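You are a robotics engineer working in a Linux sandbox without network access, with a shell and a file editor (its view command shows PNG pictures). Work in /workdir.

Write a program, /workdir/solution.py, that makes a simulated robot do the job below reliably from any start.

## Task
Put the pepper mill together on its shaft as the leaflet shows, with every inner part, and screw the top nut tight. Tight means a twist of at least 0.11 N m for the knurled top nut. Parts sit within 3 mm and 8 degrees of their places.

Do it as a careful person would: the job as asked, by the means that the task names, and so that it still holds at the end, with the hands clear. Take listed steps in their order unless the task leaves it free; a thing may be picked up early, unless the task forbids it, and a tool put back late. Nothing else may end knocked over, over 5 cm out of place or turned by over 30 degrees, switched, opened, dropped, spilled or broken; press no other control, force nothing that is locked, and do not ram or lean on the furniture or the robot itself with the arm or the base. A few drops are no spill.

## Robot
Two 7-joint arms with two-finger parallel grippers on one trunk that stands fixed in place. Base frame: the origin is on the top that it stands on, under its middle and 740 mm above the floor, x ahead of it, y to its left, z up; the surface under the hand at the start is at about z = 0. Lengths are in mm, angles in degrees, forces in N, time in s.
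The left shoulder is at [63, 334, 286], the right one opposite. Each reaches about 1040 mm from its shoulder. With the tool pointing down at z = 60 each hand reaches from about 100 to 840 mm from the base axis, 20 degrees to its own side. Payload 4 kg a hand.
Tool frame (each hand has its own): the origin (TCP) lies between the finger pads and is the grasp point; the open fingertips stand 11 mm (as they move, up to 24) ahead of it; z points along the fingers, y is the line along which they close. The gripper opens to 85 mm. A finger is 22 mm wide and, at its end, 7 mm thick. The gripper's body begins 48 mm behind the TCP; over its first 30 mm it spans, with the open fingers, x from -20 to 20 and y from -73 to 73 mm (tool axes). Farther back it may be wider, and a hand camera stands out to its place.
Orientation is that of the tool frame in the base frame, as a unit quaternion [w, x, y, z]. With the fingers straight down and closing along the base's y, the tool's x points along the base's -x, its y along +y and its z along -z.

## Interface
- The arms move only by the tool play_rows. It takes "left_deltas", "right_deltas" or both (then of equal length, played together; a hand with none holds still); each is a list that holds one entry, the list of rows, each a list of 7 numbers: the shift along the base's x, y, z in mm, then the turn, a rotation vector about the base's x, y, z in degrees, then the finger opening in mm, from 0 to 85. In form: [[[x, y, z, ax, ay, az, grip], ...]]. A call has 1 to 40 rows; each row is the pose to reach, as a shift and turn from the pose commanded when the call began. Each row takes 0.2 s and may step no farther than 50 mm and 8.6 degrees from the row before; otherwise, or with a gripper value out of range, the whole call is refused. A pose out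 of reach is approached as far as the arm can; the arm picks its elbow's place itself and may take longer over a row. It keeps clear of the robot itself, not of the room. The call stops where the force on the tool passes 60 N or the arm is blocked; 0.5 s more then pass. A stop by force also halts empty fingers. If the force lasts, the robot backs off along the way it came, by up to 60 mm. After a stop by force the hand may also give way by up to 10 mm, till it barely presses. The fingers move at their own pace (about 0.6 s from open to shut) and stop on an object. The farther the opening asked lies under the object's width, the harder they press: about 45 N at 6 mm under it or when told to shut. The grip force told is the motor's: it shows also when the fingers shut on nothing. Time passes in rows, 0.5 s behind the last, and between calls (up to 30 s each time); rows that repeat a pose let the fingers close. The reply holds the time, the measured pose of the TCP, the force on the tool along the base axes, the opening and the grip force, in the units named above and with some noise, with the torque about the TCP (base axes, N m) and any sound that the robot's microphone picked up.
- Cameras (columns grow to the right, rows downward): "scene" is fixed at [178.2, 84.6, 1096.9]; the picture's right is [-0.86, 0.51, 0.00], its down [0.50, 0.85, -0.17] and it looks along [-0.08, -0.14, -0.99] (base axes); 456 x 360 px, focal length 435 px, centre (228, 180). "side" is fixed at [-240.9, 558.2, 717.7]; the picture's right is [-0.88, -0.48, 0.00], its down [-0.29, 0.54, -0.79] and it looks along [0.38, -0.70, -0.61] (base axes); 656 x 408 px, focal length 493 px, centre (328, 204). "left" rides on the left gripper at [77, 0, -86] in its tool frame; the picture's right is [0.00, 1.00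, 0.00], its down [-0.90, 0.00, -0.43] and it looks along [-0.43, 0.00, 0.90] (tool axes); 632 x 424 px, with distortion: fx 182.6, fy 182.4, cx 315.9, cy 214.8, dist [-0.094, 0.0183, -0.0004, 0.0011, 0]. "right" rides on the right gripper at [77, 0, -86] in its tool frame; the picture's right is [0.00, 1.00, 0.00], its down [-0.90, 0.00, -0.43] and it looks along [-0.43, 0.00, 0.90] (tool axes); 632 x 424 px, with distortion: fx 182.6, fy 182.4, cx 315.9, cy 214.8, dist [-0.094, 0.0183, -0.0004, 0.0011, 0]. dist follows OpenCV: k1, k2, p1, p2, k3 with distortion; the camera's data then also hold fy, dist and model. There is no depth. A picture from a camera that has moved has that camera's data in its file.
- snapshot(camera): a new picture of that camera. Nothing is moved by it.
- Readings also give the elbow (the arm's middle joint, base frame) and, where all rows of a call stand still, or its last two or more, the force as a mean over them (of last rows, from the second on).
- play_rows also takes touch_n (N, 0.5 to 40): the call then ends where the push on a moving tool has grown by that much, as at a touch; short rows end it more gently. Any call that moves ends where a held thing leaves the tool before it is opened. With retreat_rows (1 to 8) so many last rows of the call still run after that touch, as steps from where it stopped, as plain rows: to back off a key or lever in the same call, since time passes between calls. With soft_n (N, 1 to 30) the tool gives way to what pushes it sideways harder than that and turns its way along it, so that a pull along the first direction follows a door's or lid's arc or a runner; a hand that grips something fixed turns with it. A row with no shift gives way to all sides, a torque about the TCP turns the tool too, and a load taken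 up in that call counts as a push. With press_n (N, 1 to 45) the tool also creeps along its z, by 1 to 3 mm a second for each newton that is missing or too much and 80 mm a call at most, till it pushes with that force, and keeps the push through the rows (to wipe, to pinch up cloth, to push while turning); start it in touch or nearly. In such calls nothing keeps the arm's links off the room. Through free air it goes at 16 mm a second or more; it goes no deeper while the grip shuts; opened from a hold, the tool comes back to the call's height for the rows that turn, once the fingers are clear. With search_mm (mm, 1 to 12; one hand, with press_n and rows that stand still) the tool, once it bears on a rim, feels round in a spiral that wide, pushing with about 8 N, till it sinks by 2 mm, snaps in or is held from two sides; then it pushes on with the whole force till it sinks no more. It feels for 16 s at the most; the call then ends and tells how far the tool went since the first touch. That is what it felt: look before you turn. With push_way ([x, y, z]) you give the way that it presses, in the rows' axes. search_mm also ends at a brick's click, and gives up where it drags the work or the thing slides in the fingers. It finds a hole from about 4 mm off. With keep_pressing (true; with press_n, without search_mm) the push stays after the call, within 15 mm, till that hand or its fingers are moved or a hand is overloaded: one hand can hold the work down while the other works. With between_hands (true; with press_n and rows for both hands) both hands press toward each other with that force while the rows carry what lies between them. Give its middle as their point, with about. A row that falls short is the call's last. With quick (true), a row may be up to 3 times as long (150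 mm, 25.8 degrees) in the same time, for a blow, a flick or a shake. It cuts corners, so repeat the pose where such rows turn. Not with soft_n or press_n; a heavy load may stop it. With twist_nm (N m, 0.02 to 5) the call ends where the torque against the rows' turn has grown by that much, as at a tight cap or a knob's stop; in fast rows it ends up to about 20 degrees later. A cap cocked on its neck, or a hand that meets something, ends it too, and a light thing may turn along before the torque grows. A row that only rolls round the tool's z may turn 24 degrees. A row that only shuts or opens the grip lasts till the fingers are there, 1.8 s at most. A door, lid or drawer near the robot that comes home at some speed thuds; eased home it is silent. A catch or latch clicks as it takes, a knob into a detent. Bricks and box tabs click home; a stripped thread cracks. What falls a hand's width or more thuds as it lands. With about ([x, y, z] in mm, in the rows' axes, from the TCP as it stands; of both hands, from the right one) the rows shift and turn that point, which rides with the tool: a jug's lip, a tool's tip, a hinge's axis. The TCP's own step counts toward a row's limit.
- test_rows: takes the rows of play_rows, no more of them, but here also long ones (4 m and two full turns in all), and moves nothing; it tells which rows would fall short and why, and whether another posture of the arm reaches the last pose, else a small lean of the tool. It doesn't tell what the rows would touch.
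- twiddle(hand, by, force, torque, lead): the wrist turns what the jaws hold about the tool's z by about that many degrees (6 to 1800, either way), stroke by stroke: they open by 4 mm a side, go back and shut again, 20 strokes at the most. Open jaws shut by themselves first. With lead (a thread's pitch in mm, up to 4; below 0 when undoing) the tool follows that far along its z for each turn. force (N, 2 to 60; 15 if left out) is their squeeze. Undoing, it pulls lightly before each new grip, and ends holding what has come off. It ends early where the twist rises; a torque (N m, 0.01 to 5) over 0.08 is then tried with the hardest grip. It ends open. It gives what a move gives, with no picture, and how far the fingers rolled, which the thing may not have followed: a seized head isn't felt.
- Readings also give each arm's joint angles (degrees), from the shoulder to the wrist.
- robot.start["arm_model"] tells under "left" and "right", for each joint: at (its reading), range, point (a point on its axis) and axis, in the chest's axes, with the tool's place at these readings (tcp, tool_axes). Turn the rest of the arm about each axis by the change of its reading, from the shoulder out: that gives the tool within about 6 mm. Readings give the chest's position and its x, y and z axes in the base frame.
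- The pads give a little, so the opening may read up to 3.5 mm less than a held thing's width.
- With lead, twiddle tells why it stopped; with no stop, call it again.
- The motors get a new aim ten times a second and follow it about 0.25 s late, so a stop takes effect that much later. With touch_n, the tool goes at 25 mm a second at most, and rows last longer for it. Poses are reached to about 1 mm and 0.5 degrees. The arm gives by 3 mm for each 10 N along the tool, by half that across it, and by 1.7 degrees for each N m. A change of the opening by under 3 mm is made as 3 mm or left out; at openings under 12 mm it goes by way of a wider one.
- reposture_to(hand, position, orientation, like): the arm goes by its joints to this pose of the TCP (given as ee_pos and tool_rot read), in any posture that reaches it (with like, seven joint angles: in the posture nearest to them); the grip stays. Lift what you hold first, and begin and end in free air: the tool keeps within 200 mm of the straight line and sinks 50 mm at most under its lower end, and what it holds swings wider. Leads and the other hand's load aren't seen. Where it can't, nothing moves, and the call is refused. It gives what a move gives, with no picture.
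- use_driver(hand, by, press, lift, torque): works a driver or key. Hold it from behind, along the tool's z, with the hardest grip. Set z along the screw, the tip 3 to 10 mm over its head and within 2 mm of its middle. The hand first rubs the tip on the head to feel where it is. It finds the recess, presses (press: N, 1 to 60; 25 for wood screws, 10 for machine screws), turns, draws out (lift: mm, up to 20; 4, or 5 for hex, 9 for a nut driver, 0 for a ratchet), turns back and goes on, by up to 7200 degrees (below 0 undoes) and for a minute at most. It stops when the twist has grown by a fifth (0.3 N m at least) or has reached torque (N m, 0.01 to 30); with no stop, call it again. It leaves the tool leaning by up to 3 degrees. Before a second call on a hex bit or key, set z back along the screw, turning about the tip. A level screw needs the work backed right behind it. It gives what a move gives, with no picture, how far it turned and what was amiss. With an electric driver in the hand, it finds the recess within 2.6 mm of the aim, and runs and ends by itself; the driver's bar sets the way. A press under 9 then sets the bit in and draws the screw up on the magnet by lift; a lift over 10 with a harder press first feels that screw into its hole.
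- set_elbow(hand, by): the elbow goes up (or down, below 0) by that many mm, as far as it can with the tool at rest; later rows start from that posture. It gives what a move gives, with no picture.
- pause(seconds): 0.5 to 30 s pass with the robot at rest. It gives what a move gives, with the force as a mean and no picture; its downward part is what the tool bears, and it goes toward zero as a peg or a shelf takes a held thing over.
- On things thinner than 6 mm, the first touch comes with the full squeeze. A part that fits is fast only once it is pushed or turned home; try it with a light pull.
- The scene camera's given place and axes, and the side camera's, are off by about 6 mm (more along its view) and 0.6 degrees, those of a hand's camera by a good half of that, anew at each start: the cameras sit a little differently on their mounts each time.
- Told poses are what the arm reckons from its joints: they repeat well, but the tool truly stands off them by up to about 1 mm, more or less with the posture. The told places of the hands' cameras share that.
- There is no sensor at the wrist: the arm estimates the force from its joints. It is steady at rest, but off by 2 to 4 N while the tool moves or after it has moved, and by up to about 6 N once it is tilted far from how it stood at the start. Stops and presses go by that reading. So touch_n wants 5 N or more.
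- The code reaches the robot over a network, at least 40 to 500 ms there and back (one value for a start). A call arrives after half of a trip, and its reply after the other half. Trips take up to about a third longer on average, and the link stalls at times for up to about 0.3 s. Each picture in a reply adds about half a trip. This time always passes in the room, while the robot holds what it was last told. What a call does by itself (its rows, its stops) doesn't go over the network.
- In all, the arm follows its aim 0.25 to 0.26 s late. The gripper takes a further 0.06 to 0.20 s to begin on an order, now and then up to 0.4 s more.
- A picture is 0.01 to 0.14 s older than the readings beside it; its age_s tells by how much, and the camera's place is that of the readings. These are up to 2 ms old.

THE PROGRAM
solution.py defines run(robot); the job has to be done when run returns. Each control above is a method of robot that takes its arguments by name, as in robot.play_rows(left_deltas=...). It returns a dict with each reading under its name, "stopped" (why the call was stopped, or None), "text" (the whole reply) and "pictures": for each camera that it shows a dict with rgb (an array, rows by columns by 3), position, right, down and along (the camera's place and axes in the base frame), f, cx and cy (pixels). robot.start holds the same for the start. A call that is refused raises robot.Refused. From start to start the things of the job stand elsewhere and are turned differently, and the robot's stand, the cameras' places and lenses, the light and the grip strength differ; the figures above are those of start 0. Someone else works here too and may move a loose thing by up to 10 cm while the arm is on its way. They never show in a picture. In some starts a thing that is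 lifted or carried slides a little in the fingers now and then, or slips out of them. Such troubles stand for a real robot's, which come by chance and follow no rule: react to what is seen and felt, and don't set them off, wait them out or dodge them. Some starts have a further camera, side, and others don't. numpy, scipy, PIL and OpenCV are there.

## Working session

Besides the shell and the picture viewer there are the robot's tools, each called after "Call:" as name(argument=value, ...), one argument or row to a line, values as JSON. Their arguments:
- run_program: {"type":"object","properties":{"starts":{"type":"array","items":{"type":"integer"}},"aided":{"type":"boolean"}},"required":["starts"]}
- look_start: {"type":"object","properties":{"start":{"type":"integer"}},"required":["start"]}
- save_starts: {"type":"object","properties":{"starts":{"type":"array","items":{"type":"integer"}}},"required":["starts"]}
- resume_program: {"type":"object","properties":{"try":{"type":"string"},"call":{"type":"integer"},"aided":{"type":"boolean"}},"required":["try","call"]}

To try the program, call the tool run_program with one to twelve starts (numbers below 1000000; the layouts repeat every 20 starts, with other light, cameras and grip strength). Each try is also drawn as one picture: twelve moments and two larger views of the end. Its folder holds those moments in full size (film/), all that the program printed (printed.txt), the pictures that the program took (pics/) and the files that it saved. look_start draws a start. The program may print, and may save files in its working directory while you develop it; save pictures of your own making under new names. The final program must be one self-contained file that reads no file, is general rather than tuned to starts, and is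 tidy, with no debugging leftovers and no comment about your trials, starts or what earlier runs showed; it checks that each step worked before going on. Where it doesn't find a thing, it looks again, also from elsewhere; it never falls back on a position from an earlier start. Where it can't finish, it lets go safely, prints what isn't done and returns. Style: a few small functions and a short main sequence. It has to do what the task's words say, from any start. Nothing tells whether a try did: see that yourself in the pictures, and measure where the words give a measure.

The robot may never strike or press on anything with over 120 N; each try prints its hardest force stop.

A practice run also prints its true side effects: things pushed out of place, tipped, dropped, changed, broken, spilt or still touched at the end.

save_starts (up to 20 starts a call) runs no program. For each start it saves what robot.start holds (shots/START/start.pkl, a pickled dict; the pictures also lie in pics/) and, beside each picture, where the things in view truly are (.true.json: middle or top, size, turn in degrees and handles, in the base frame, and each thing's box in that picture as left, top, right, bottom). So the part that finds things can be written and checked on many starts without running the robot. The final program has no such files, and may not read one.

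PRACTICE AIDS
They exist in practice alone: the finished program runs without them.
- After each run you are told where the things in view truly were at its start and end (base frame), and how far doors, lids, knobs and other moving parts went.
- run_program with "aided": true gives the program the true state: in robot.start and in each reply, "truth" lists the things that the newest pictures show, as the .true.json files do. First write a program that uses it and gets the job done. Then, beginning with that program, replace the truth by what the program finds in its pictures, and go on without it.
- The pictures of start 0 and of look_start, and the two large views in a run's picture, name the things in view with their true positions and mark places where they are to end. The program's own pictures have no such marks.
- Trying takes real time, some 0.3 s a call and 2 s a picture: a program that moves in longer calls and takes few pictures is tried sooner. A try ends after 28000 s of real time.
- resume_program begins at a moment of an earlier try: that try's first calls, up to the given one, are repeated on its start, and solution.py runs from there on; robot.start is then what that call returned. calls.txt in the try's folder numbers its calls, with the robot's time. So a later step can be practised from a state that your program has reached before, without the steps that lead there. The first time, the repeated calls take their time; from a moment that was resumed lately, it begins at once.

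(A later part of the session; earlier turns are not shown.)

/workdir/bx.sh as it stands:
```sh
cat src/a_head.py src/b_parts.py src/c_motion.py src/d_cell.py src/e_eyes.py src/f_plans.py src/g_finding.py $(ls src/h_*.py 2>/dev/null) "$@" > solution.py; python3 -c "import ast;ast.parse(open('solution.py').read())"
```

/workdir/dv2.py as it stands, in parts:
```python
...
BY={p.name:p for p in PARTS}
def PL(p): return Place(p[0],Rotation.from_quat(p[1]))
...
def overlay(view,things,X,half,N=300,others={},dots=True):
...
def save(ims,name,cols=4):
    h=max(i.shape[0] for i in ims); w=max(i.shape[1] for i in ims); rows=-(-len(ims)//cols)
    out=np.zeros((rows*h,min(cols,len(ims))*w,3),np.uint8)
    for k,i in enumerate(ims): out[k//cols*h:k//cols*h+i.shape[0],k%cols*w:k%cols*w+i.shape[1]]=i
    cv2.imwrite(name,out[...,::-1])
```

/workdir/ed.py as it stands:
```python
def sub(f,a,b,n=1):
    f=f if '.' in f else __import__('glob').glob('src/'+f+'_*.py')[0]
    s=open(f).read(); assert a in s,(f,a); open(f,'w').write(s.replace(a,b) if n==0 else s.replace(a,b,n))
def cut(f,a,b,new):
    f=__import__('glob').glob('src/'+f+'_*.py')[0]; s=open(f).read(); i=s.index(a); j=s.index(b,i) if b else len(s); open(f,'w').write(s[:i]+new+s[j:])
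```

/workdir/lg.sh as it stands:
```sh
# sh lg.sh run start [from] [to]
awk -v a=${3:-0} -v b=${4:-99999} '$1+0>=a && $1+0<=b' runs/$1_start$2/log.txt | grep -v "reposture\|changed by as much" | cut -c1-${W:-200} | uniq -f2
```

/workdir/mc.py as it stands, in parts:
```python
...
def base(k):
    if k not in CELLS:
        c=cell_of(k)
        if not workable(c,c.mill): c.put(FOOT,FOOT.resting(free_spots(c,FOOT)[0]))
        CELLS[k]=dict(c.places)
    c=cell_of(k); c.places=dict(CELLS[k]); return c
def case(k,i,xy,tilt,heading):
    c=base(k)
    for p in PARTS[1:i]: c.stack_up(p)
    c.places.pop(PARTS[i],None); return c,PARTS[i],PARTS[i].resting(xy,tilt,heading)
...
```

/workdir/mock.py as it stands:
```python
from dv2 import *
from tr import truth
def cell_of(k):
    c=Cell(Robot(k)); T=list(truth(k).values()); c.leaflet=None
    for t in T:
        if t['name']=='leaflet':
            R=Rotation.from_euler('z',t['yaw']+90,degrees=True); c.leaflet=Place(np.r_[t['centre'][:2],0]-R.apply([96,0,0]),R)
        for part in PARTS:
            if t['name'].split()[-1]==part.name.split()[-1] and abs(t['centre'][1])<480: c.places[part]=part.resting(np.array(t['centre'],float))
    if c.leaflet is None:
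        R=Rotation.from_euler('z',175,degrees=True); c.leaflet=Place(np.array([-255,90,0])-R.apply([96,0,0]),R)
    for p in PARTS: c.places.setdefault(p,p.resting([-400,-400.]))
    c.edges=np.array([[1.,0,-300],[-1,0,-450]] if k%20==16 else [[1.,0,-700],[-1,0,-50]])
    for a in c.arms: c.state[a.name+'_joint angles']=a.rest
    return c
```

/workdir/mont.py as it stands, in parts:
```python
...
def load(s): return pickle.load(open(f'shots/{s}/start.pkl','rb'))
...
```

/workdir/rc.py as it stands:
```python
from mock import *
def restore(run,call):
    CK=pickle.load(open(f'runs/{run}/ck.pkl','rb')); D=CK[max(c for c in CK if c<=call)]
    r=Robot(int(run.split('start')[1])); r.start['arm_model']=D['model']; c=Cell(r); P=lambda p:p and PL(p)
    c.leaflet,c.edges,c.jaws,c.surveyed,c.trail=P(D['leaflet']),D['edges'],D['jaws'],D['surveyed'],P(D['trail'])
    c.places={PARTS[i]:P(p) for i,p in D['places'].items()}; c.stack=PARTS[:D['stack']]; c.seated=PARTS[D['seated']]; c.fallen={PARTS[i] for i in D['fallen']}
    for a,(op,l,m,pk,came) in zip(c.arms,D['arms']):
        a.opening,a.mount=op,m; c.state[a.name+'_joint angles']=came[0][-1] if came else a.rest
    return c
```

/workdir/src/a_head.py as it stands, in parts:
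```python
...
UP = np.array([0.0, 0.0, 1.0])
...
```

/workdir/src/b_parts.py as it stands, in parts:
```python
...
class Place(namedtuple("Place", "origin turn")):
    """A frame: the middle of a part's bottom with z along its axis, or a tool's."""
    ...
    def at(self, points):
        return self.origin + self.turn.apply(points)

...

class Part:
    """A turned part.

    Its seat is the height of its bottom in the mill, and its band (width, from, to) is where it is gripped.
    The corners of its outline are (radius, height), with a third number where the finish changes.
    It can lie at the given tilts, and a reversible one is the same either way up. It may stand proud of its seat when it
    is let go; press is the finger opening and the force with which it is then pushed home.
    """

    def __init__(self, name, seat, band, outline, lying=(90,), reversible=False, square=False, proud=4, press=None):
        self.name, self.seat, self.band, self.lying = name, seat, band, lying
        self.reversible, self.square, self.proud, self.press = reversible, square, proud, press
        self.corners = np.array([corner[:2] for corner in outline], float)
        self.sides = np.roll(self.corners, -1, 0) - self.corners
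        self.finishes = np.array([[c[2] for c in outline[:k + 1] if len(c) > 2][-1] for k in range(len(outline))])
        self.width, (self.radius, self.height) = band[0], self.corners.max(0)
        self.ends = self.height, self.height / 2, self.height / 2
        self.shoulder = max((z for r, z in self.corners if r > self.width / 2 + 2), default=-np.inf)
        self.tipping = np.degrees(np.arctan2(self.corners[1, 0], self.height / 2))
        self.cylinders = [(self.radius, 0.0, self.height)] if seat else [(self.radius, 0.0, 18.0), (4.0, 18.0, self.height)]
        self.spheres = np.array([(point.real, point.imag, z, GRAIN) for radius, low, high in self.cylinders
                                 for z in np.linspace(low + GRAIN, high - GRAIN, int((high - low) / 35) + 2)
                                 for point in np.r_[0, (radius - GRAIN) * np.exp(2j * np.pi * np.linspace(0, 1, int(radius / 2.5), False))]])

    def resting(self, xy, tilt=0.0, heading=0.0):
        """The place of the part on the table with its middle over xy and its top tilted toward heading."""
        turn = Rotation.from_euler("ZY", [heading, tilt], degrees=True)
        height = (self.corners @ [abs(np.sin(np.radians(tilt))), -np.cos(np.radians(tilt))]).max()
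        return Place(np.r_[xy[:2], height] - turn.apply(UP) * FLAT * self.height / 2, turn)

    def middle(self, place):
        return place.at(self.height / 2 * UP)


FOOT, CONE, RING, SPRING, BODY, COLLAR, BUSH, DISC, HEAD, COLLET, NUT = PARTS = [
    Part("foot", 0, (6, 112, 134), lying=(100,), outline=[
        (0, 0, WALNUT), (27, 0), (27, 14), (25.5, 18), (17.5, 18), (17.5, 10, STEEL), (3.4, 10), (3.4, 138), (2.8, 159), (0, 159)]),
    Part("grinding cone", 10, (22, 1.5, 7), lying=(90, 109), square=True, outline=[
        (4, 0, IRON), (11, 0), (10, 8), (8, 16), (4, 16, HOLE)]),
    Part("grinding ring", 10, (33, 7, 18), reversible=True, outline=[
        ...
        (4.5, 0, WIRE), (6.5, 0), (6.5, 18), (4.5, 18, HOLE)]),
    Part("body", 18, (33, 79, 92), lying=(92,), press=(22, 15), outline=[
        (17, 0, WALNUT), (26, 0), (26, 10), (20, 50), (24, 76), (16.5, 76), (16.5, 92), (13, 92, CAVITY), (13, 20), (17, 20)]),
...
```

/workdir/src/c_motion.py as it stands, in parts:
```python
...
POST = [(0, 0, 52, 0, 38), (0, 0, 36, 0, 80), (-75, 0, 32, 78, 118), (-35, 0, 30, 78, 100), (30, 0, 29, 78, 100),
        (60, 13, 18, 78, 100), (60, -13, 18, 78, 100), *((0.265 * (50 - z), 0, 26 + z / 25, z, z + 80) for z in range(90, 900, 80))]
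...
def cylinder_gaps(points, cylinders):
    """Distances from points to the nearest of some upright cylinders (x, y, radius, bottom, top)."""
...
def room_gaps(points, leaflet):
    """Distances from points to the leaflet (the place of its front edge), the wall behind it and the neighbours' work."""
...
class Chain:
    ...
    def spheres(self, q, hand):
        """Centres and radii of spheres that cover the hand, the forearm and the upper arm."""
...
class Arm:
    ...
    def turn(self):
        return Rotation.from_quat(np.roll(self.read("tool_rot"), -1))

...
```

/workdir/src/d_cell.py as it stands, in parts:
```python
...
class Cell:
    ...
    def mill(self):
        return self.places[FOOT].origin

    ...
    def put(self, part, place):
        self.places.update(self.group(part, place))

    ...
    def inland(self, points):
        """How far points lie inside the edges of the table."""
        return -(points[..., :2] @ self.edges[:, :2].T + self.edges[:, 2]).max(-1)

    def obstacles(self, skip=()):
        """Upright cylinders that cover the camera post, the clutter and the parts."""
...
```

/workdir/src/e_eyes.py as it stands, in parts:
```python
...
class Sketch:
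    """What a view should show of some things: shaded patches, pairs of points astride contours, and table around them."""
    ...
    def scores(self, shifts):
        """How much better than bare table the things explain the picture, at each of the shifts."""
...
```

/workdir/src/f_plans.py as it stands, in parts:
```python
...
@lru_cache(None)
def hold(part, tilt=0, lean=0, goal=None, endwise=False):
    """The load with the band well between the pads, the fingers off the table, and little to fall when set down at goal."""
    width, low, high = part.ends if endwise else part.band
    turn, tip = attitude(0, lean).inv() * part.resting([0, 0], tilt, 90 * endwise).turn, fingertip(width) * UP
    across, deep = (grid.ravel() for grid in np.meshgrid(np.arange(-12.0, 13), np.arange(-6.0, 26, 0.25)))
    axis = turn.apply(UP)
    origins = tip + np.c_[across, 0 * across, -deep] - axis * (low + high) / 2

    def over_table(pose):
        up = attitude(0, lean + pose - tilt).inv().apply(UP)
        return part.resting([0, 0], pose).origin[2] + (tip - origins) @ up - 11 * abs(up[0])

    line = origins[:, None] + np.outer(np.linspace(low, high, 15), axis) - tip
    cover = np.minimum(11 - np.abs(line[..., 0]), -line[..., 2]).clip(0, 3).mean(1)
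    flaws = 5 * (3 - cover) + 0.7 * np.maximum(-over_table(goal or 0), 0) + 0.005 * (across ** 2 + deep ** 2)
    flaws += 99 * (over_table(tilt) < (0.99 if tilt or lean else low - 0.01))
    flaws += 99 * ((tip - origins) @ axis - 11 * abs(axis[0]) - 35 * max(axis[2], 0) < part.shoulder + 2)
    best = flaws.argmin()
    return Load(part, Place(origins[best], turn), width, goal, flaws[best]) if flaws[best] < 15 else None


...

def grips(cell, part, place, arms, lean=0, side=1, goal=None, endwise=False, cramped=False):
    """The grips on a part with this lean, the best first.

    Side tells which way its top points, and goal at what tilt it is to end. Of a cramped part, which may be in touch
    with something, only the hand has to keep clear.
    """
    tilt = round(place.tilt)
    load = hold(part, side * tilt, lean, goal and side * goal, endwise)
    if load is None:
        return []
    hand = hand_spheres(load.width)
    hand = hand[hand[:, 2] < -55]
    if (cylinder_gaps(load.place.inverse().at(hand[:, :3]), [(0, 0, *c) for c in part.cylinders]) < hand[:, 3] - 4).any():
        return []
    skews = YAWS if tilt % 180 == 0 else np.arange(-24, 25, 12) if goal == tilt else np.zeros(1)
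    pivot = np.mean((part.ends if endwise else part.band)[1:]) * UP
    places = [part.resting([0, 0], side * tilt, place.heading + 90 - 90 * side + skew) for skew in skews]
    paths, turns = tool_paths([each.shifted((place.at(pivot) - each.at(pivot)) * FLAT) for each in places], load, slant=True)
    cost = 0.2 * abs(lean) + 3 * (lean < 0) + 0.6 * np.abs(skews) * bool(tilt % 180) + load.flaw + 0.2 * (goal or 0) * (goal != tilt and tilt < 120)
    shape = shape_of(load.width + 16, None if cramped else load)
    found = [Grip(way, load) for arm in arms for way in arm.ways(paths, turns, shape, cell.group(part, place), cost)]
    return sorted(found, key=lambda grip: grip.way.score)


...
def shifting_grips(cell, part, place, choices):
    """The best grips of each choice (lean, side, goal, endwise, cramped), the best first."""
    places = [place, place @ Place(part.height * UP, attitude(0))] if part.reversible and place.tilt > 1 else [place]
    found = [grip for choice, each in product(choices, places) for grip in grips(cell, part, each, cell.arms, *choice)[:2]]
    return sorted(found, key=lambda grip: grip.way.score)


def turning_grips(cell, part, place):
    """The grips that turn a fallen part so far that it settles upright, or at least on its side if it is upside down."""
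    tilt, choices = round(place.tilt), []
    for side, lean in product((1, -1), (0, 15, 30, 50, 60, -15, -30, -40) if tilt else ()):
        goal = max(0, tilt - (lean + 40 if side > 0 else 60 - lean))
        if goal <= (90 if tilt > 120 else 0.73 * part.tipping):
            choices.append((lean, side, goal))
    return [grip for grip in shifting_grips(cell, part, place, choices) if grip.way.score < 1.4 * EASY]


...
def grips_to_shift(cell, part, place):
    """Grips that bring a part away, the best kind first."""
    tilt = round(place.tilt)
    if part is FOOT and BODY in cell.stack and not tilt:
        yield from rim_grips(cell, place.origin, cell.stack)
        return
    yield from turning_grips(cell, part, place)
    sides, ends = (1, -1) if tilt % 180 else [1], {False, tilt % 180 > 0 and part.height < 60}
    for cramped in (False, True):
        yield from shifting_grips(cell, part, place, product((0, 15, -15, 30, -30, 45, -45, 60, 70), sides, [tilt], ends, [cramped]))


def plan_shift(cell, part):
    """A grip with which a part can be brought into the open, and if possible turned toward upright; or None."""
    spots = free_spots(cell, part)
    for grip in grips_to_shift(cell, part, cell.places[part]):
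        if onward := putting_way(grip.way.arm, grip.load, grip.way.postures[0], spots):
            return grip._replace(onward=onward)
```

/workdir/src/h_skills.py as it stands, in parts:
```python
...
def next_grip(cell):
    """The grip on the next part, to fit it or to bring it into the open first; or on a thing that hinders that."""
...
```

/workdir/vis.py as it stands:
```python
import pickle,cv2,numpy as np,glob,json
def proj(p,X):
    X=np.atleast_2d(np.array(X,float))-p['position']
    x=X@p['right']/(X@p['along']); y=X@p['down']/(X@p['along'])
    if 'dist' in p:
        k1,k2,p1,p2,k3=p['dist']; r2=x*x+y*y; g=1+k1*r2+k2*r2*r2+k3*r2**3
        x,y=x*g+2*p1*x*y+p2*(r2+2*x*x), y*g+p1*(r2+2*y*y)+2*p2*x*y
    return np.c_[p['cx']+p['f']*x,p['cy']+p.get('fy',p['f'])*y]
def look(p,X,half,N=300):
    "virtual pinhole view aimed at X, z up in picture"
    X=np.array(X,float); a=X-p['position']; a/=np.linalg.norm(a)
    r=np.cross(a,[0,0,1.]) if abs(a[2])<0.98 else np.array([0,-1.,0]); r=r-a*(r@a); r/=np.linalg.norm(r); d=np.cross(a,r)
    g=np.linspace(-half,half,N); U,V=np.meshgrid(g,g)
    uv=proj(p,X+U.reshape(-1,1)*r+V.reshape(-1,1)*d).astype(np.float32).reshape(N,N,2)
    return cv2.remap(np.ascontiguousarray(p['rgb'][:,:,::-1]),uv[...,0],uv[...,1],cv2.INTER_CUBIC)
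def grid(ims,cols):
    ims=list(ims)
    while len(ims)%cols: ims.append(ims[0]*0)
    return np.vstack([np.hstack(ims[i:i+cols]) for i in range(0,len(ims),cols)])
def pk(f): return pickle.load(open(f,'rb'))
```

View /workdir/a.png

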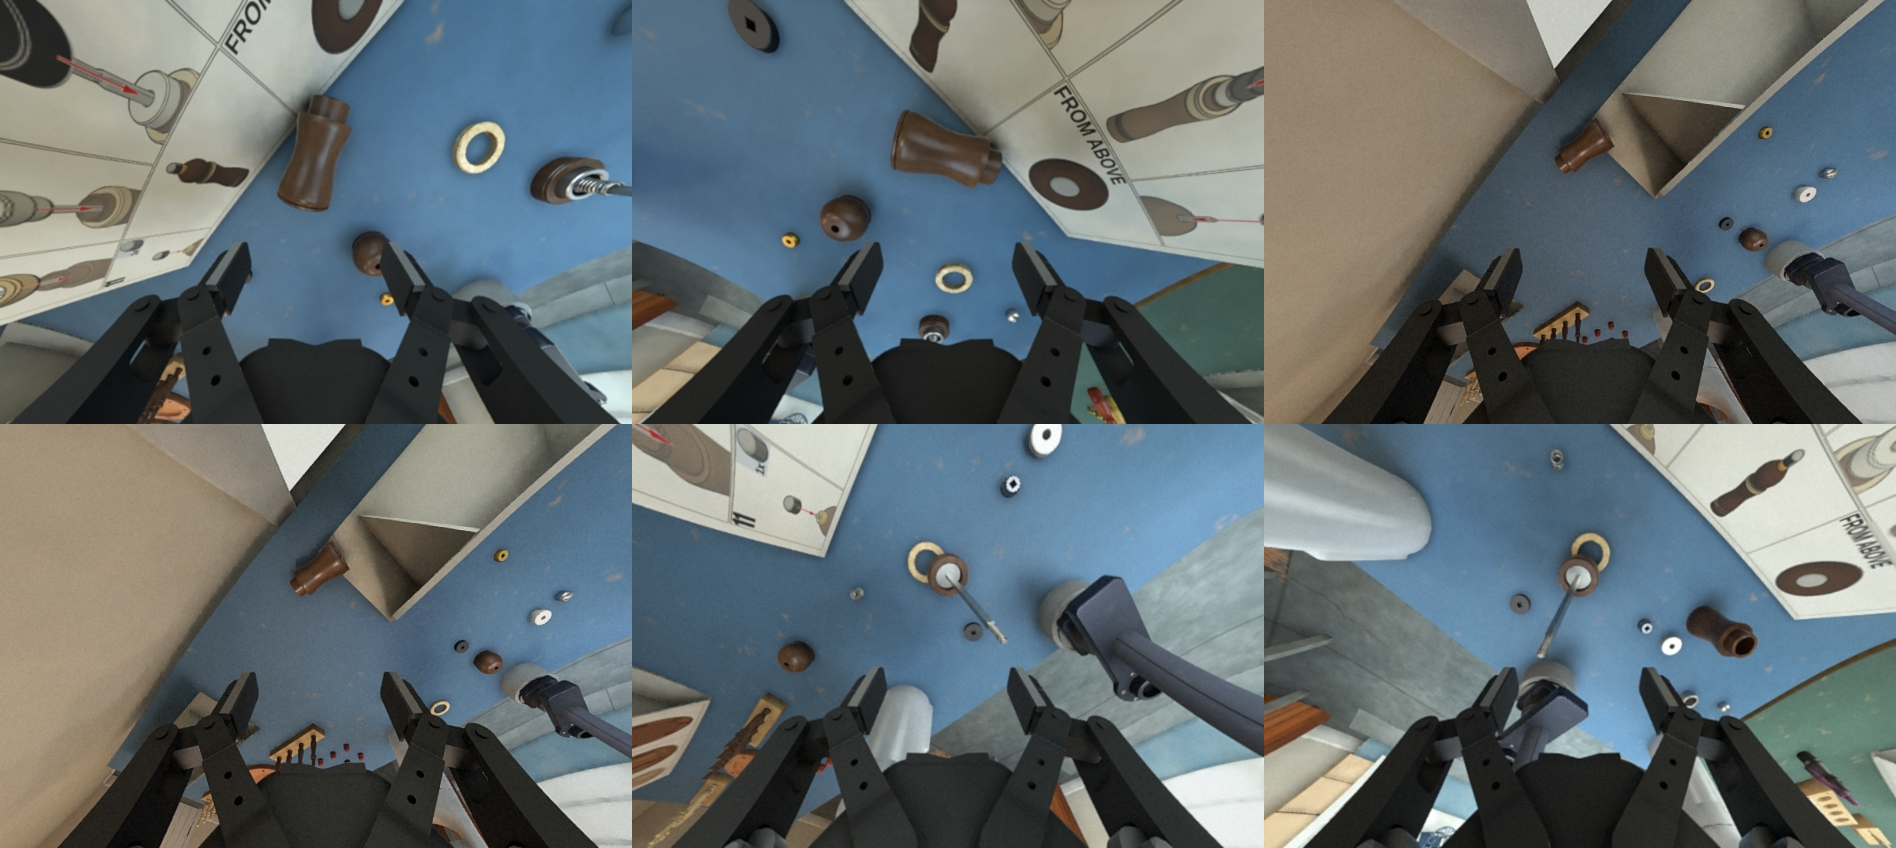

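```bash
cd /workdir && python3 - <<'E'
from ed import *
sub('b','''class Part:
    """A turned part.

    Its seat is the height of its bottom in the mill, and its band (width, from, to) is where it is gripped.
''','''Band = namedtuple("Band", "width low high endwise", defaults=[False])


class Part:
    """A turned part.

    Its seat is the height of its bottom in the mill. Its bands are where it can be gripped: the usual one (width, from, to)
    and, for when that is hard to get at, its waist or its two ends.
''')
sub('b','''square=False, proud=4, press=None):
        self.name, self.seat, self.band, self.lying = name, seat, band, lying
''','''square=False, proud=4, press=None, waist=None):
        self.name, self.seat, self.lying = name, seat, lying
''')
sub('b','''        self.ends = self.height, self.height / 2, self.height / 2
''','''        self.bands = [Band(*band), Band(*waist or (self.height, self.height / 2, self.height / 2, True))][:2 if seat else 1]
''')
sub('b','''lying=(92,), press=(22, 15), outline''','''lying=(92,), press=(22, 15), waist=(43, 44, 56), outline''')
sub('f','''def hold(part, tilt=0, lean=0, goal=None, endwise=False):
    """The load with the band well between the pads, the fingers off the table, and little to fall when set down at goal."""
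    width, low, high = part.ends if endwise else part.band
''','''def hold(part, tilt=0, lean=0, goal=None, band=0):
    """The load with the band well between the pads, the fingers off the table, and little to fall when set down at goal."""
    width, low, high, endwise = part.bands[band]
''')
sub('f','''< part.shoulder + 2)''','''< part.shoulder + 2) * (not band)''')
sub('f','''goal=None, endwise=False, cramped=False):''','''goal=None, band=0, cramped=False):''')
sub('f','''    load = hold(part, side * tilt, lean, goal and side * goal, endwise)
    if load is None:
''','''    load = hold(part, side * tilt, lean, goal and side * goal, band)
    if load is None or part.bands[band].endwise and (tilt % 180 == 0 or goal != tilt):
''')
sub('f','''    pivot = np.mean((part.ends if endwise else part.band)[1:]) * UP
''','''    pivot = np.mean(part.bands[band][1:3]) * UP
''')
sub('f','''(lean, side, goal, endwise, cramped)''','''(lean, side, goal, band, cramped)''')
sub('f','''            choices.append((lean, side, goal))
''','''            choices += [(lean, side, goal, band) for band in range(len(part.bands))]
''')
sub('f','''    sides, ends = (1, -1) if tilt % 180 else [1], {False, tilt % 180 > 0 and part.height < 60}
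''','''    sides, bands = (1, -1) if tilt % 180 else [1], range(len(part.bands))
''')
sub('f','''sides, [tilt], ends, [cramped]))''','''sides, [tilt], bands, [cramped]))''')
E
grep -n "\.band\b\|\.ends" src/* x_dev.py *.py | grep -v "^solution" | head; cat mc.py; cat > t.py <<'E'
from rc import *
for run,call in (('040_start81',358),('040_start90',500)):
    c=restore(run,call)
    if BODY not in c.places: c.places[BODY]=BODY.resting([556.5,198],92,81)
    t=time.time(); g=plan_shift(c,BODY); print(run,time.time()-t, g and (g.way.score,g.way.arm.name,g.load.width,g.load.goal,g.load.flaw,180-Place(0,g.way.turn).tilt,g.onward.path[-1],180-Place(0,g.onward.turn).tilt))
E
python3 t.py
```

```text
att.py:16:        if len(sys.argv)>1 and not any(part.name.endswith(a) for a in sys.argv[1:]): continue
dat.py:10:                t=float(m[1]); part=[p for p in PARTS if p.name.endswith(m[2])][0]
e4.py:4:    c.pos[n]=np.array(([[*t['centre'][:2],0.] for t in c.state['truth'] if t['name'].endswith(' '+n)]+[c.pos[n]])[0])
e4.py:21:        picture(a); c.truth(n); c.pos[n]=np.array([[*t['centre'][:2],0.] for t in c.state['truth'] if t['name'].endswith(n)][0]); continue
e4.py:51:    c.yaw['foot']=[t['yaw'] for t in c.state['truth'] if t['name'].endswith('foot')][0]
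fitc.py:12:    return Part(part.name,part.seat,part.band,outline,part.lying)
lab.py:11:                part=[p for p in PARTS if p.name.endswith(m[2])][0]
# Monte Carlo of recovery planning: python3 mc.py seed n
from mock import *
CELLS={}
def base(k):
    if k not in CELLS:
        c=cell_of(k)
        if not workable(c,c.mill): c.put(FOOT,FOOT.resting(free_spots(c,FOOT)[0]))
        CELLS[k]=dict(c.places)
    c=cell_of(k); c.places=dict(CELLS[k]); return c
def case(k,i,xy,tilt,heading):
    c=base(k)
    for p in PARTS[1:i]: c.stack_up(p)
    c.places.pop(PARTS[i],None); return c,PARTS[i],PARTS[i].resting(xy,tilt,heading)
if __name__=='__main__':
  seed,n=int(sys.argv[1]),int(sys.argv[2]); R=np.random.default_rng(seed)
  for _ in range(n):
    k=int(R.integers(20)); i=int(R.integers(1,11)); c=base(k); p=PARTS[i]
    if c.places[p].origin[0]<-390: continue
    src=c.places[p].origin; u=R.choice([0,0,R.random(),1]); src=src+u*(c.mill-src)
    tilt=R.choice([0,*p.lying[-1:],*([] if p.reversible or p is BODY else [180])]) if p is not COLLAR else 0
    for _ in range(50):
        xy=src+R.normal(size=3)*FLAT*(80 if tilt%180 else 45); heading=R.uniform(0,360)
        c,p,pl=case(k,i,xy,tilt,heading); S=pl.at(p.spheres[:,:3])
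        if cylinder_gaps(S,c.obstacles()+[a.chain.base for a in c.arms]).min()>3 and room_gaps(S,c.leaflet).min()>3 and c.inland(xy)>p.radius: break
    else: continue
    c.put(p,pl); t=time.time(); size=max(p.height,2*p.radius); h,lean=(max(size,30)+32,-30) if size<60 else (size+110,0)
    v=next((j for j,st in enumerate(((27,lean),(27,lean+30),(-70,45),(100,0))) if outlooks(c,c.arms,xy,h,130,*st)),None)
    try: g=next_grip(c); r='ok %s %.0f'%(g.load.goal,g.way.score)
    except Trouble as e: r='FAIL'
    near=sorted((round(float(cylinder_gaps(S,[o]).min()-3)),nm) for nm,o in [('base',a.chain.base) for a in c.arms]+[('post',POST[0])]+[(q.name.split()[-1],(*w.origin[:2],q.radius,0,q.height)) for q,w in c.places.items() if q is not p and q not in c.stack[1:]])[:2]
    print(k,i,p.name.split()[-1],xy[:2].round().astype(int).tolist(),tilt,round(heading),'view',v,r,near,'leaf %.0f'%room_gaps(S,c.leaflet).min(),'%.0fs'%(time.time()-t),flush=True)
040_start81 3.7099244594573975 (np.float64(40.303625052598875), 'right', 43, 92, np.float64(0.0528125), np.float64(0.0), array([170.  , -34.  ,  55.36]), np.float64(0.0))
040_start90 3.116018772125244 None
```

```bash
cd /workdir && cat > mc4.py <<'E'
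# fallen body or head that has rolled till it touches something
from mc import *
seed,n,i=int(sys.argv[1]),int(sys.argv[2]),int(sys.argv[3]); R=np.random.default_rng(seed)
for _ in range(n):
    k=int(R.integers(20)); c=base(k); p=PARTS[i]
    if c.places[p].origin[0]<-390: continue
    src=c.places[p].origin; u=R.random(); src=src+u*(c.mill-src); heading=R.uniform(0,360); tilt=R.choice([p.lying[0]]*4+[180])
    d=np.array([-np.sin(np.radians(heading)),np.cos(np.radians(heading)),0])*R.choice([1,-1]); last=None
    c,p,pl=case(k,i,src,tilt,heading); ob=c.obstacles()+[a.chain.base for a in c.arms]
    for s in np.arange(0,R.uniform(100,600) if tilt<180 else 40,2.):
        xy=src+s*d; pl=p.resting(xy,tilt,heading); S=pl.at(p.spheres[:,:3])
        if cylinder_gaps(S,ob).min()>3 and room_gaps(S,c.leaflet).min()>1 and c.inland(xy)>p.radius: last=xy
        elif last is not None: break
    if last is None or c.inland(last)<p.radius+3: continue
    xy=last; pl=p.resting(xy,tilt,heading); S=pl.at(p.spheres[:,:3])
    c.put(p,pl); t=time.time()
    try: g=next_grip(c); r='ok %s w%d %s %.0f'%(g.load.part.name,g.load.width,g.load.goal,g.way.score)
    except Trouble as e: r='FAIL'
    near=sorted((round(float(cylinder_gaps(S,[o]).min()-3)),nm) for nm,o in [('base',a.chain.base) for a in c.arms]+[('post',POST[0])]+[(q.name.split()[-1],(*w.origin[:2],q.radius,0,q.height)) for q,w in c.places.items() if q is not p and q not in c.stack[1:]])[:1]
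    print(k,p.name,xy[:2].round().astype(int).tolist(),tilt,round(heading),r,near,'leaf %.0f'%room_gaps(S,c.leaflet).min(),'%.0fs'%(time.time()-t),flush=True)
E
(timeout 500 python3 mc4.py 1 30 4 > mc1.txt &  timeout 500 python3 mc4.py 2 30 8 > mc2.txt; wait); cat mc1.txt mc2.txt
```

```text
9 body [359, -145] 92 52 ok body w43 -92 31 [(41, 'bush')] leaf 4 5s
18 body [238, 32] 92 298 ok body w43 92 23 [(0, 'foot')] leaf 70 5s
1 body [103, -11] 92 194 ok body w43 92 52 [(0, 'post')] leaf 211 3s
6 body [137, -66] 180 163 ok body w43 -90 24 [(34, 'collar')] leaf 172 3s
7 body [-8, -114] 92 94 ok body w43 92 17 [(15, 'post')] leaf 334 5s
15 body [168, -71] 92 353 ok body w43 92 25 [(1, 'bush')] leaf 166 5s
5 body [90, -4] 92 58 ok body w33 -92 50 [(2, 'post')] leaf 226 4s
19 body [-17, -101] 92 224 ok body w33 -92 35 [(0, 'post')] leaf 329 4s
15 body [136, -49] 180 190 ok body w43 -90 24 [(56, 'bush')] leaf 209 3s
9 body [191, -21] 92 231 ok body w33 -92 31 [(0, 'foot')] leaf 150 5s
16 body [170, 120] 92 183 ok body w33 -92 33 [(0, 'bush')] leaf 243 4s
10 body [224, -164] 92 295 ok body w43 -92 24 [(1, 'nut')] leaf 131 4s
17 body [86, 7] 92 69 ok body w33 92 18 [(1, 'post')] leaf 236 5s
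1 body [177, -97] 92 316 ok body w43 -92 33 [(0, 'collar')] leaf 154 4s
18 body [318, 19] 92 259 ok body w33 92 29 [(19, 'foot')] leaf 2 5s
16 body [191, 228] 180 230 ok body w43 -90 23 [(31, 'bush')] leaf 259 3s
19 body [78, -223] 180 174 ok body w43 -80 27 [(35, 'base')] leaf 254 4s
17 body [329, -215] 180 212 ok body w43 -90 23 [(71, 'bush')] leaf 71 3s
9 body [365, 116] 92 298 ok body w43 -92 34 [(76, 'collar')] leaf 2 5s
17 body [366, -234] 180 277 ok body w43 -90 23 [(107, 'bush')] leaf 42 3s
17 body [382, -279] 180 297 ok body w43 -90 22 [(153, 'bush')] leaf 35 3s
3 body [259, -155] 92 114 ok body w33 -92 33 [(0, 'foot')] leaf 72 5s
11 body [450, -384] 92 94 ok body w33 -17 28 [(234, 'bush')] leaf 47 4s
8 body [363, 5] 92 137 ok body w33 -92 30 [(47, 'collar')] leaf 2 4s
3 body [493, -385] 92 228 ok body w43 -17 28 [(182, 'bush')] leaf 63 3s
2 body [347, -80] 92 93 ok body w43 92 91 [(97, 'foot')] leaf 2 6s
15 body [40, -184] 92 135 ok body w43 92 39 [(0, 'collet')] leaf 280 4s
11 body [146, -217] 92 302 ok body w43 -92 38 [(2, 'collet')] leaf 126 4s
14 body [322, -121] 92 132 ok body w43 -92 46 [(0, 'collet')] leaf 18 4s
1 head [125, -83] 180 68 ok head w52 -80 26 [(21, 'foot')] leaf 211 2s
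11 head [114, 24] 90 202 ok foot w54 0 17 [(2, 'foot')] leaf 154 8s
3 head [391, 144] 90 152 ok head w52 -90 21 [(311, 'foot')] leaf 1 6s
18 head [209, 254] 180 250 ok head w52 -90 24 [(94, 'base')] leaf 175 3s
2 head [496, 268] 90 73 ok head w52 -90 52 [(313, 'foot')] leaf 1 4s
9 head [192, 151] 180 146 ok head w52 -90 24 [(88, 'foot')] leaf 159 3s
10 head [539, 481] 90 310 ok head w40 90 42 [(332, 'foot')] leaf 2 4s
8 head [174, -399] 90 179 ok head w52 90 24 [(57, 'base')] leaf 89 4s
13 head [134, 90] 90 78 ok head w52 -30 20 [(79, 'post')] leaf 237 2s
10 head [220, 211] 90 323 ok head w52 90 43 [(1, 'foot')] leaf 120 4s
16 head [-6, 258] 90 213 ok head w52 0 27 [(26, 'base')] leaf 101 4s
7 head [339, 165] 90 65 ok head w52 -30 23 [(79, 'foot')] leaf 27 2s
12 head [367, 3] 90 300 ok head w40 -90 76 [(117, 'collet')] leaf 2 4s
10 head [194, -101] 90 181 ok head w52 -90 34 [(1, 'nut')] leaf 163 4s
18 head [139, 334] 90 222 ok head w52 90 53 [(1, 'base')] leaf 149 4s
10 head [277, -32] 90 200 ok head w52 -30 20 [(34, 'collet')] leaf 87 2s
0 head [357, -202] 90 282 ok head w40 -90 13 [(73, 'foot')] leaf 2 5s
9 head [540, -388] 90 40 ok head w40 90 16 [(405, 'base')] leaf 44 5s
19 head [262, 115] 90 2 ok head w40 90 42 [(2, 'foot')] leaf 115 4s
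2 head [474, 302] 90 109 ok head w52 0 25 [(319, 'foot')] leaf 45 3s
4 head [353, -10] 90 277 ok head w40 -90 13 [(129, 'nut')] leaf 2 6s
1 head [153, -103] 90 325 ok head w40 90 45 [(2, 'foot')] leaf 191 3s
17 head [276, 86] 180 352 ok head w52 -90 23 [(38, 'foot')] leaf 71 2s
19 head [387, 38] 90 223 ok head w40 -90 126 [(85, 'foot')] leaf 2 4s
7 head [38, 75] 90 297 ok head w40 90 51 [(1, 'post')] leaf 280 4s
```

```bash
cd /workdir; cat mkres.py; sh bx.sh && timeout 300 python3 -u fake.py 60 2>&1 | tail -5; python3 mkres.py 040_start81 358 && sh bx.sh x_dev.py xr.py
```

```text
# python3 mkres.py RUN CALL -> xr.py (restores the cell at that checkpoint); then sh bx.sh x_dev.py xr.py
import pickle,sys,base64
CK=pickle.load(open(f'runs/{sys.argv[1]}/ck.pkl','rb')); k=max(c for c in CK if c<=int(sys.argv[2])); print('resume at call',k)
open('xr.py','w').write('D=pickle.loads(__import__("base64").b64decode(%r))\n'%base64.b64encode(pickle.dumps(CK[k]))+'''
_init=Cell.__init__
def init(c,robot):
    robot.start['arm_model']=D['model']; _init(c,robot); CELL[0]=c
    P=lambda p:p and Place(p[0],Rotation.from_quat(p[1]))
    c.leaflet,c.edges,c.jaws,c.surveyed,c.trail=P(D['leaflet']),D['edges'],D['jaws'],D['surveyed'],P(D['trail'])
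    c.places={PARTS[i]:P(p) for i,p in D['places'].items()}; c.stack=PARTS[:D['stack']]; c.seated=PARTS[D['seated']]; c.fallen={PARTS[i] for i in D['fallen']}
    c.random.bit_generator.state=D['random']
    for a,(op,l,m,pk,came) in zip(c.arms,D['arms']): a.opening,a.load,a.mount,a.parked,a.came=op,l and Load(PARTS[l[0]],P(l[1]),*l[2:]),m,pk,came and (Way(0,a,came[0],came[1],Rotation.from_quat(came[2])),came[3])
Cell.__init__=init
''')
smoke ok
resume at call 358
```

Call:
resume_program(
  try="040_start81",
  call=358,
  aided=true,
)

```text
start 81: the program ran to its end; ended at 1925 s after 501 calls; force stops 0; side effects: none; picture: runs/041_start81/film.png
truly, at the start (base frame, mm): pepper mill foot middle [136.0, -156.0, 80.0], turned -70.0 degrees; grinding cone middle [40.0, 152.0, 8.0], turned -141.0 degrees; grinding ring middle [155.0, 21.0, 9.0], turned 18.0 degrees; mill spring middle [238.0, 249.0, 9.0], turned 76.0 degrees; mill body middle [118.0, -48.0, 46.0], turned -168.0 degrees; maple collar middle [241.0, -102.0, 5.0], turned -126.0 degrees; guide bush middle [137.0, -253.0, 9.0], turned 28.0 degrees; drive disc middle [317.0, 221.0, 5.0], turned 111.0 degrees; mill head middle [225.0, 60.0, 20.0], turned -101.0 degrees; brass collet middle [126.0, 102.0, 4.0], turned 82.0 degrees; knurled top nut middle [254.0, -229.0, 9.0], turned 105.0 degrees; leaflet middle [485.0, 58.0, 133.0], turned -88.0 degrees; blackwood handle middle [300.0, -690.0, 40.0], turned 90.0 degrees; padauk handle middle [210.0, -690.0, 40.0], turned 90.0 degrees
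truly, at the end (base frame, mm): pepper mill foot middle [133.0, -163.0, 80.0], turned -34.0 degrees; grinding cone middle [132.0, -163.0, 18.0], turned -124.0 degrees; grinding ring middle [132.0, -163.0, 19.0], turned 115.0 degrees; mill body middle [133.0, -163.0, 64.0], turned -133.0 degrees; maple collar middle [133.0, -163.0, 99.0], turned -24.0 degrees; guide bush middle [133.0, -163.0, 109.0], turned 39.0 degrees; drive disc middle [133.0, -163.0, 122.0], turned -124.0 degrees; mill head middle [132.0, -163.0, 124.0], turned -178.0 degrees; brass collet middle [132.0, -163.0, 148.0], turned 33.0 degrees; knurled top nut middle [133.0, -163.0, 161.0], turned -154.0 degrees; walnut spindle middle [260.0, 605.0, 57.0], turned 90.0 degrees; walnut spindle middle [260.0, 655.0, 57.0], turned 90.0 degrees; walnut spindle middle [260.0, 555.0, 57.0], turned 90.0 degrees; walnut spindle middle [260.0, 705.0, 57.0], turned 90.0 degrees; padauk handle middle [210.0, -690.0, 40.0], turned 90.0 degrees; acorn finial middle [140.0, 590.0, 12.0], turned 90.0 degrees
The mill is together and its top nut is tight.
```

```bash
cd /workdir && sh lg.sh 041 81 | grep -E "take|TROUBLE|examine|put down|grasp 4|twiddle|tight|felt nut|sound|holder" | cut -c1-220
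```

```text
 806.6 c0 take body right score 40 lean 0 at [336.3  67.1  26.6] tilt 92 -> put 92 flaw 0.1
 838.9 c13   grasp 43 reads 43.2 39.1 True
 853.6 c19 put down body [169.7  16.7  27.3]
 876.1 c30 examine body [169.9  15.8  26.6] tilt 92 -> (array([169.4, -30.2,  25. ]), 92, -90) q 3.06 [body true [170. -30.  26.] z-11 tilt 92 yaw 3]
 876.1 c30 take body left score 48 lean 15 at [169.4  15.8  26.6] tilt 92 -> put -17 flaw 0.1
 906.5 c43   grasp 43 reads 42.8 39.3 True
 924.3 c49 put down body [182.5 -34.2   5.4]
 951.9 c62 examine body [178.4 -34.5   0. ] tilt 0 -> (array([177.9, -35. ,  46. ]), 0, 0) q -1.67 [body true [179. -35.  46.] z0 tilt 0 yaw -158]
 951.9 c62 take body left score 13 lean 0 at [177.9 -35.    0. ] tilt 0 -> fit
1017.5 c94 take collar left score 14 lean 0 at [ 241.4 -100.5    0. ] tilt 0 -> fit
1081.6 c129 take bush left score 23 lean 30 at [ 135.8 -251.4    0. ] tilt 0 -> put 0 flaw 0.2
1116.4 c145 put down bush [230. -45.   0.]
1116.4 c145 take bush left score 14 lean 0 at [230. -45.   0.] tilt 0 -> fit
1172.7 c178 take disc left score 16 lean 0 at [315.5 220.5   0. ] tilt 0 -> fit
1336.2 c283 put down disc [245.7 -30.7   5.8]
1357.7 c294 examine disc [243.5 -29.1   0. ] tilt 0 -> (array([243.2, -29.4,   4.5]), 0, 0) q 3.21 [disc true [244. -30.   5.] z0 tilt 0 yaw -22]
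1357.7 c294 take disc left score 15 lean 0 at [243.2 -29.4   0. ] tilt 0 -> fit
1422.6 c331 take head left score 13 lean 0 at [223.6  61.1   0. ] tilt 0 -> fit
1479.2 c363 take collet right score 17 lean 0 at [125.8 102.5   0. ] tilt 0 -> put 0 flaw 3.8
1525.9 c381 put down collet [230.1   0.2   0. ]
1525.9 c381 take collet left score 17 lean 0 at [230.1   0.2   0. ] tilt 0 -> fit
1600.5 c417 take nut left score 16 lean 0 at [ 252.7 -228.5    0. ] tilt 0 -> fit
1714.4 c466   holder left lean 0.9 score 14 [ 4.   8.7 22.4] [3.2 4.  2.2]
1798.5 c477   > twiddle ['fingers rolled: 1030.0', 'strokes: 6']
1868.9 c482   > twiddle ['fingers rolled: 680.0', 'strokes: 6', 'stopped: the twist at the wrist rose to the torque asked for']
1883.1 c484   > twiddle ['fingers rolled: 22.0', 'strokes: 2', 'stopped: the twist at the wrist rose to the torque asked for']
1888.9 c488   felt nut 151.8 seat 152
1924.7 c500 tight True
```

```bash
cd /workdir && sh lg.sh 041 81 1170 1425 | cut -c1-180 | head -60
```

```text
1172.7 c178   felt bush 101.4 seat 101.5
1172.7 c178 checked bush [bush true [ 138. -162.  116.] z107 tilt 1 yaw -32 old] [foot true [ 138. -162.   80.] z0 tilt 0 yaw -104 old]
1172.7 c178 take disc left score 16 lean 0 at [315.5 220.5   0. ] tilt 0 -> fit
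1182.0 c183   follow disc moved [0.8 0.8] err [-0.7  0.3] q 2.82
1184.7 c185   follow disc moved [ 0.2 -0.3] err [-0.5 -0. ] q 3.11
1194.4 c191   grasp 30 reads 29.5 39.0 True
1194.4 c192   carry from level 3
1202.3 c196   follow foot moved [ 0.5 -1.9] err [-0.9 -0.1] q 3.01
1202.3 c196   in hand: slid -5.6 true-believed [-2.1  0.   6.5] [disc true [ 109. -145.  198.] z194 tilt 0 yaw -24]
1211.1 c202   sink disc [  0.3  -1.1 163.1] [3.  2.4 0.4] False
1216.0 c205   sink disc [  1.4  -0.5 142.3] [1.7 2.6 2.9] False
1231.8 c212   sink disc [  2.2  -0.2 124.5] [1.9 1.3 0.7] False
1231.8 c212   square False turned 120
1243.3 c218   sink disc [  1.1   1.1 124.5] [4.1 0.2 0.5] False
1251.2 c224   sink disc [ -0.9   0.8 124.8] [ 2.1  2.2 -0.3] False
1259.1 c230   sink disc [  0.2  -1.1 124.8] [3.1 3.3 1. ] False
1267.0 c236   sink disc [  1.3  -0.5 124.3] [ 3.2  2.9 -0.7] False
1272.3 c240   sink disc [  2.4   0.2 124.1] [ 1.9  2.3 -1.4] False
1280.2 c246   sink disc [  1.8   1.1 124. ] [2.1 2.4 0.7] False
1284.1 c249   sink disc [  0.6   2.7 124.5] [ 1.4  0.7 -0.2] False
1290.6 c254   sink disc [ -1.5   1.4 124.5] [2.1 3.  0.7] False
1298.3 c260   sink disc [ -2.1  -0.2 124.8] [0.5 3.4 1.1] False
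1306.0 c266   sink disc [ -1.2  -1.7 125. ] [1.5 2.3 2.1] False
1312.5 c271   sink disc [  0.   -2.5 124.9] [1.  3.6 1.3] False
1319.1 c276   sink disc [  1.3  -1.8 124.4] [1.9 3.2 1.1] False
1320.2 c277 LAY ASIDE
1320.2 c277   carry from level 0
1322.1 c278   carry by route
1336.2 c283 put down disc [245.7 -30.7   5.8]
1336.2 c283 search ['drive disc'] [245.7 -30.7   5.8]
1357.7 c294   mouth 3.5
1357.7 c294   mouth 3.3
1357.7 c294 examine disc [243.5 -29.1   0. ] tilt 0 -> (array([243.2, -29.4,   4.5]), 0, 0) q 3.21 [disc true [244. -30.   5.] z0 tilt 0 yaw -22]
1357.7 c294 found [('disc', 0, '[disc true [244. -30.   5.] z0 tilt 0 yaw -22]')]
1357.7 c294 take disc left score 15 lean 0 at [243.2 -29.4   0. ] tilt 0 -> fit
1364.7 c298   follow disc moved [0.2 0.2] err [-0.6  0.8] q 2.70
1367.6 c300   follow disc moved [-0.2 -0.6] err [-0.8  0.2] q 2.99
1377.2 c306   grasp 30 reads 29.5 39.0 True
1377.2 c307   carry from level 1
1384.0 c311   follow foot moved [ 0.1 -0.5] err [-0.1  0.7] q 2.98
1384.0 c311   in hand: slid -1.3 true-believed [0.3 0.  2. ] [disc true [ 111. -146.  198.] z194 tilt 0 yaw -83]
1394.1 c317   sink disc [ -0.2  -0.  139. ] [1.3 2.7 0.9] False
1400.2 c320   sink disc [  0.2   0.  119.4] [1.6 2.  0.3] True
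1400.2 c320   square True turned 40
1410.1 c325   follow foot moved [ 0.1 -0.3] err [0.  0.4] q 2.87
1422.6 c331   felt disc 118.1 seat 118
1422.6 c331 checked disc [disc true [ 137. -162.  123.] z118 tilt 0 yaw -123 old] [foot true [ 137. -162.   80.] z0 tilt 0 yaw -27 old]
1422.6 c331 take head left score 13 lean 0 at [223.6  61.1   0. ] tilt 0 -> fit
```

```bash
cd /workdir && ls runs/041_start81 | grep -E "v(119|120|137|138)"; cat > t.py <<'E'
from dv2 import *
ims=[]
for n in ('v1194_take','v1202_view_mill','v1377_take','v1384_view_mill'):
    f=glob.glob('runs/041_start81/'+n[:4]+'?'+n[5:]+'*')[0]
    v=load(f); name,held,tool=v.d['held']; part=BY[name]; pl=PL(held)
    sk=Sketch(v,{part:pl},{},False); ax=UP if 'mill' in f else PL(tool).turn.apply([1,0,0])
    ss=np.arange(-8,8.1,1); print(f,(sk.scores(np.outer(ss,ax))/sk.size).round(2), np.array(v.true[part]['centre'])-part.middle(pl))
    ims.append(overlay(v,{part:pl},part.middle(pl),40,400))
save(ims,'a.png')
E
python3 t.py; grep -h "in hand" runs/03[4-7]*/log.txt runs/04*/log.txt | awk '{print $6}' | sort -n | awk '{a[NR]=$1} END{print NR; for(i=1;i<=12;i++) printf "%s ",a[i]; print ""; print a[int(NR/2)]; for(i=NR-12;i<=NR;i++) printf "%s ",a[i]; print ""}'; grep "in hand" runs/03[4-7]*/log.txt runs/04*/log.txt | awk '{s=$0; sub(/.*slid /,"",s); if (s+0<-2 || s+0>3) print}' | cut -c1-170
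```

```text
v1194_take.pkl
v1202_view_mill.pkl
v1377_take.pkl
v1384_view_mill.pkl
runs/041_start81/v1194_take.pkl [-0.13  0.07  0.28  0.42  0.51  0.6   0.76  1.03  1.3   1.44  1.35  1.2   1.02  0.82  0.56  0.38  0.2 ] [ 0.24 -0.91 -0.14]
runs/041_start81/v1202_view_mill.pkl [0.61 0.73 0.86 1.05 1.26 1.45 1.61 1.8  2.   2.22 2.42 2.5  2.53 2.57 2.62 2.58 2.45] [-1.8   1.03 -0.84]
runs/041_start81/v1377_take.pkl [0.65 0.9  1.19 1.45 1.66 1.85 2.16 2.53 2.78 2.65 2.36 2.09 1.82 1.55 1.23 0.97 0.74] [ 0.66 -0.    0.36]
runs/041_start81/v1384_view_mill.pkl [0.89 1.06 1.24 1.41 1.56 1.72 1.91 2.16 2.42 2.57 2.6  2.62 2.59 2.47 2.37 2.29 2.23] [ 0.26 -0.19 -0.64]
341
-5.6 -4.4 -3.8 -2.1 -2.0 -2.0 -2.0 -1.9 -1.8 -1.8 -1.8 -1.8 
0.0
2.0 2.1 2.3 2.7 2.9 3.0 3.7 3.7 3.7 4.6 4.8 6.2 8.5 
runs/035_start42/log.txt: 823.1 c410   in hand: slid 6.2 true-believed [-0.7  0.3 -5.9] [nut true [192.  47. 203.] z194 tilt 0 yaw 72]
runs/035_start56/log.txt: 903.0 c448   in hand: slid -4.4 true-believed [0.6 0.1 4.1] [nut true [188. -11. 203.] z194 tilt 0 yaw -3]
runs/036_start44/log.txt: 353.1 c138   in hand: slid 3.7 true-believed [ 0.2  0.7 -0.4] [ring true [ 284. -183.  200.] z191 tilt 1 yaw 151]
runs/036_start49/log.txt: 732.0 c385   in hand: slid 3.7 true-believed [-0.1 -0.5 -3.6] [nut true [125.  22. 203.] z194 tilt 0 yaw 132]
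runs/037_start44/log.txt: 897.9 c375   in hand: slid -3.8 true-believed [ 0.6 -0.5 -0.3] [head true [ 238. -174.  218.] z198 tilt 1 yaw 179]
runs/037_start61/log.txt: 948.8 c452   in hand: slid 8.5 true-believed [ 4.5  0.9 -8.7] [nut true [ 117. -145.  203.] z194 tilt 0 yaw -120]
runs/037_start68/log.txt: 703.0 c347   in hand: slid 4.8 true-believed [ 0.8 -0.1 -4.5] [head true [ 222. -191.  214.] z194 tilt 1 yaw 36]
runs/040_start87/log.txt: 266.2 c107   in hand: slid 3.7 true-believed [1.  0.1 0.3] [ring true [228. 157. 199.] z190 tilt 1 yaw -180]
runs/040_start89/log.txt:1502.2 c729   in hand: slid -2.1 true-believed [-0.2  0.1  1.6] [nut true [148.  49. 203.] z194 tilt 0 yaw -124]
runs/040_start91/log.txt: 516.9 c236   in hand: slid 4.6 true-believed [-0.1 -0.5  0.5] [body true [124. -43. 235.] z188 tilt 1 yaw -45]
runs/041_start81/log.txt:1202.3 c196   in hand: slid -5.6 true-believed [-2.1  0.   6.5] [disc true [ 109. -145.  198.] z194 tilt 0 yaw -24]
```

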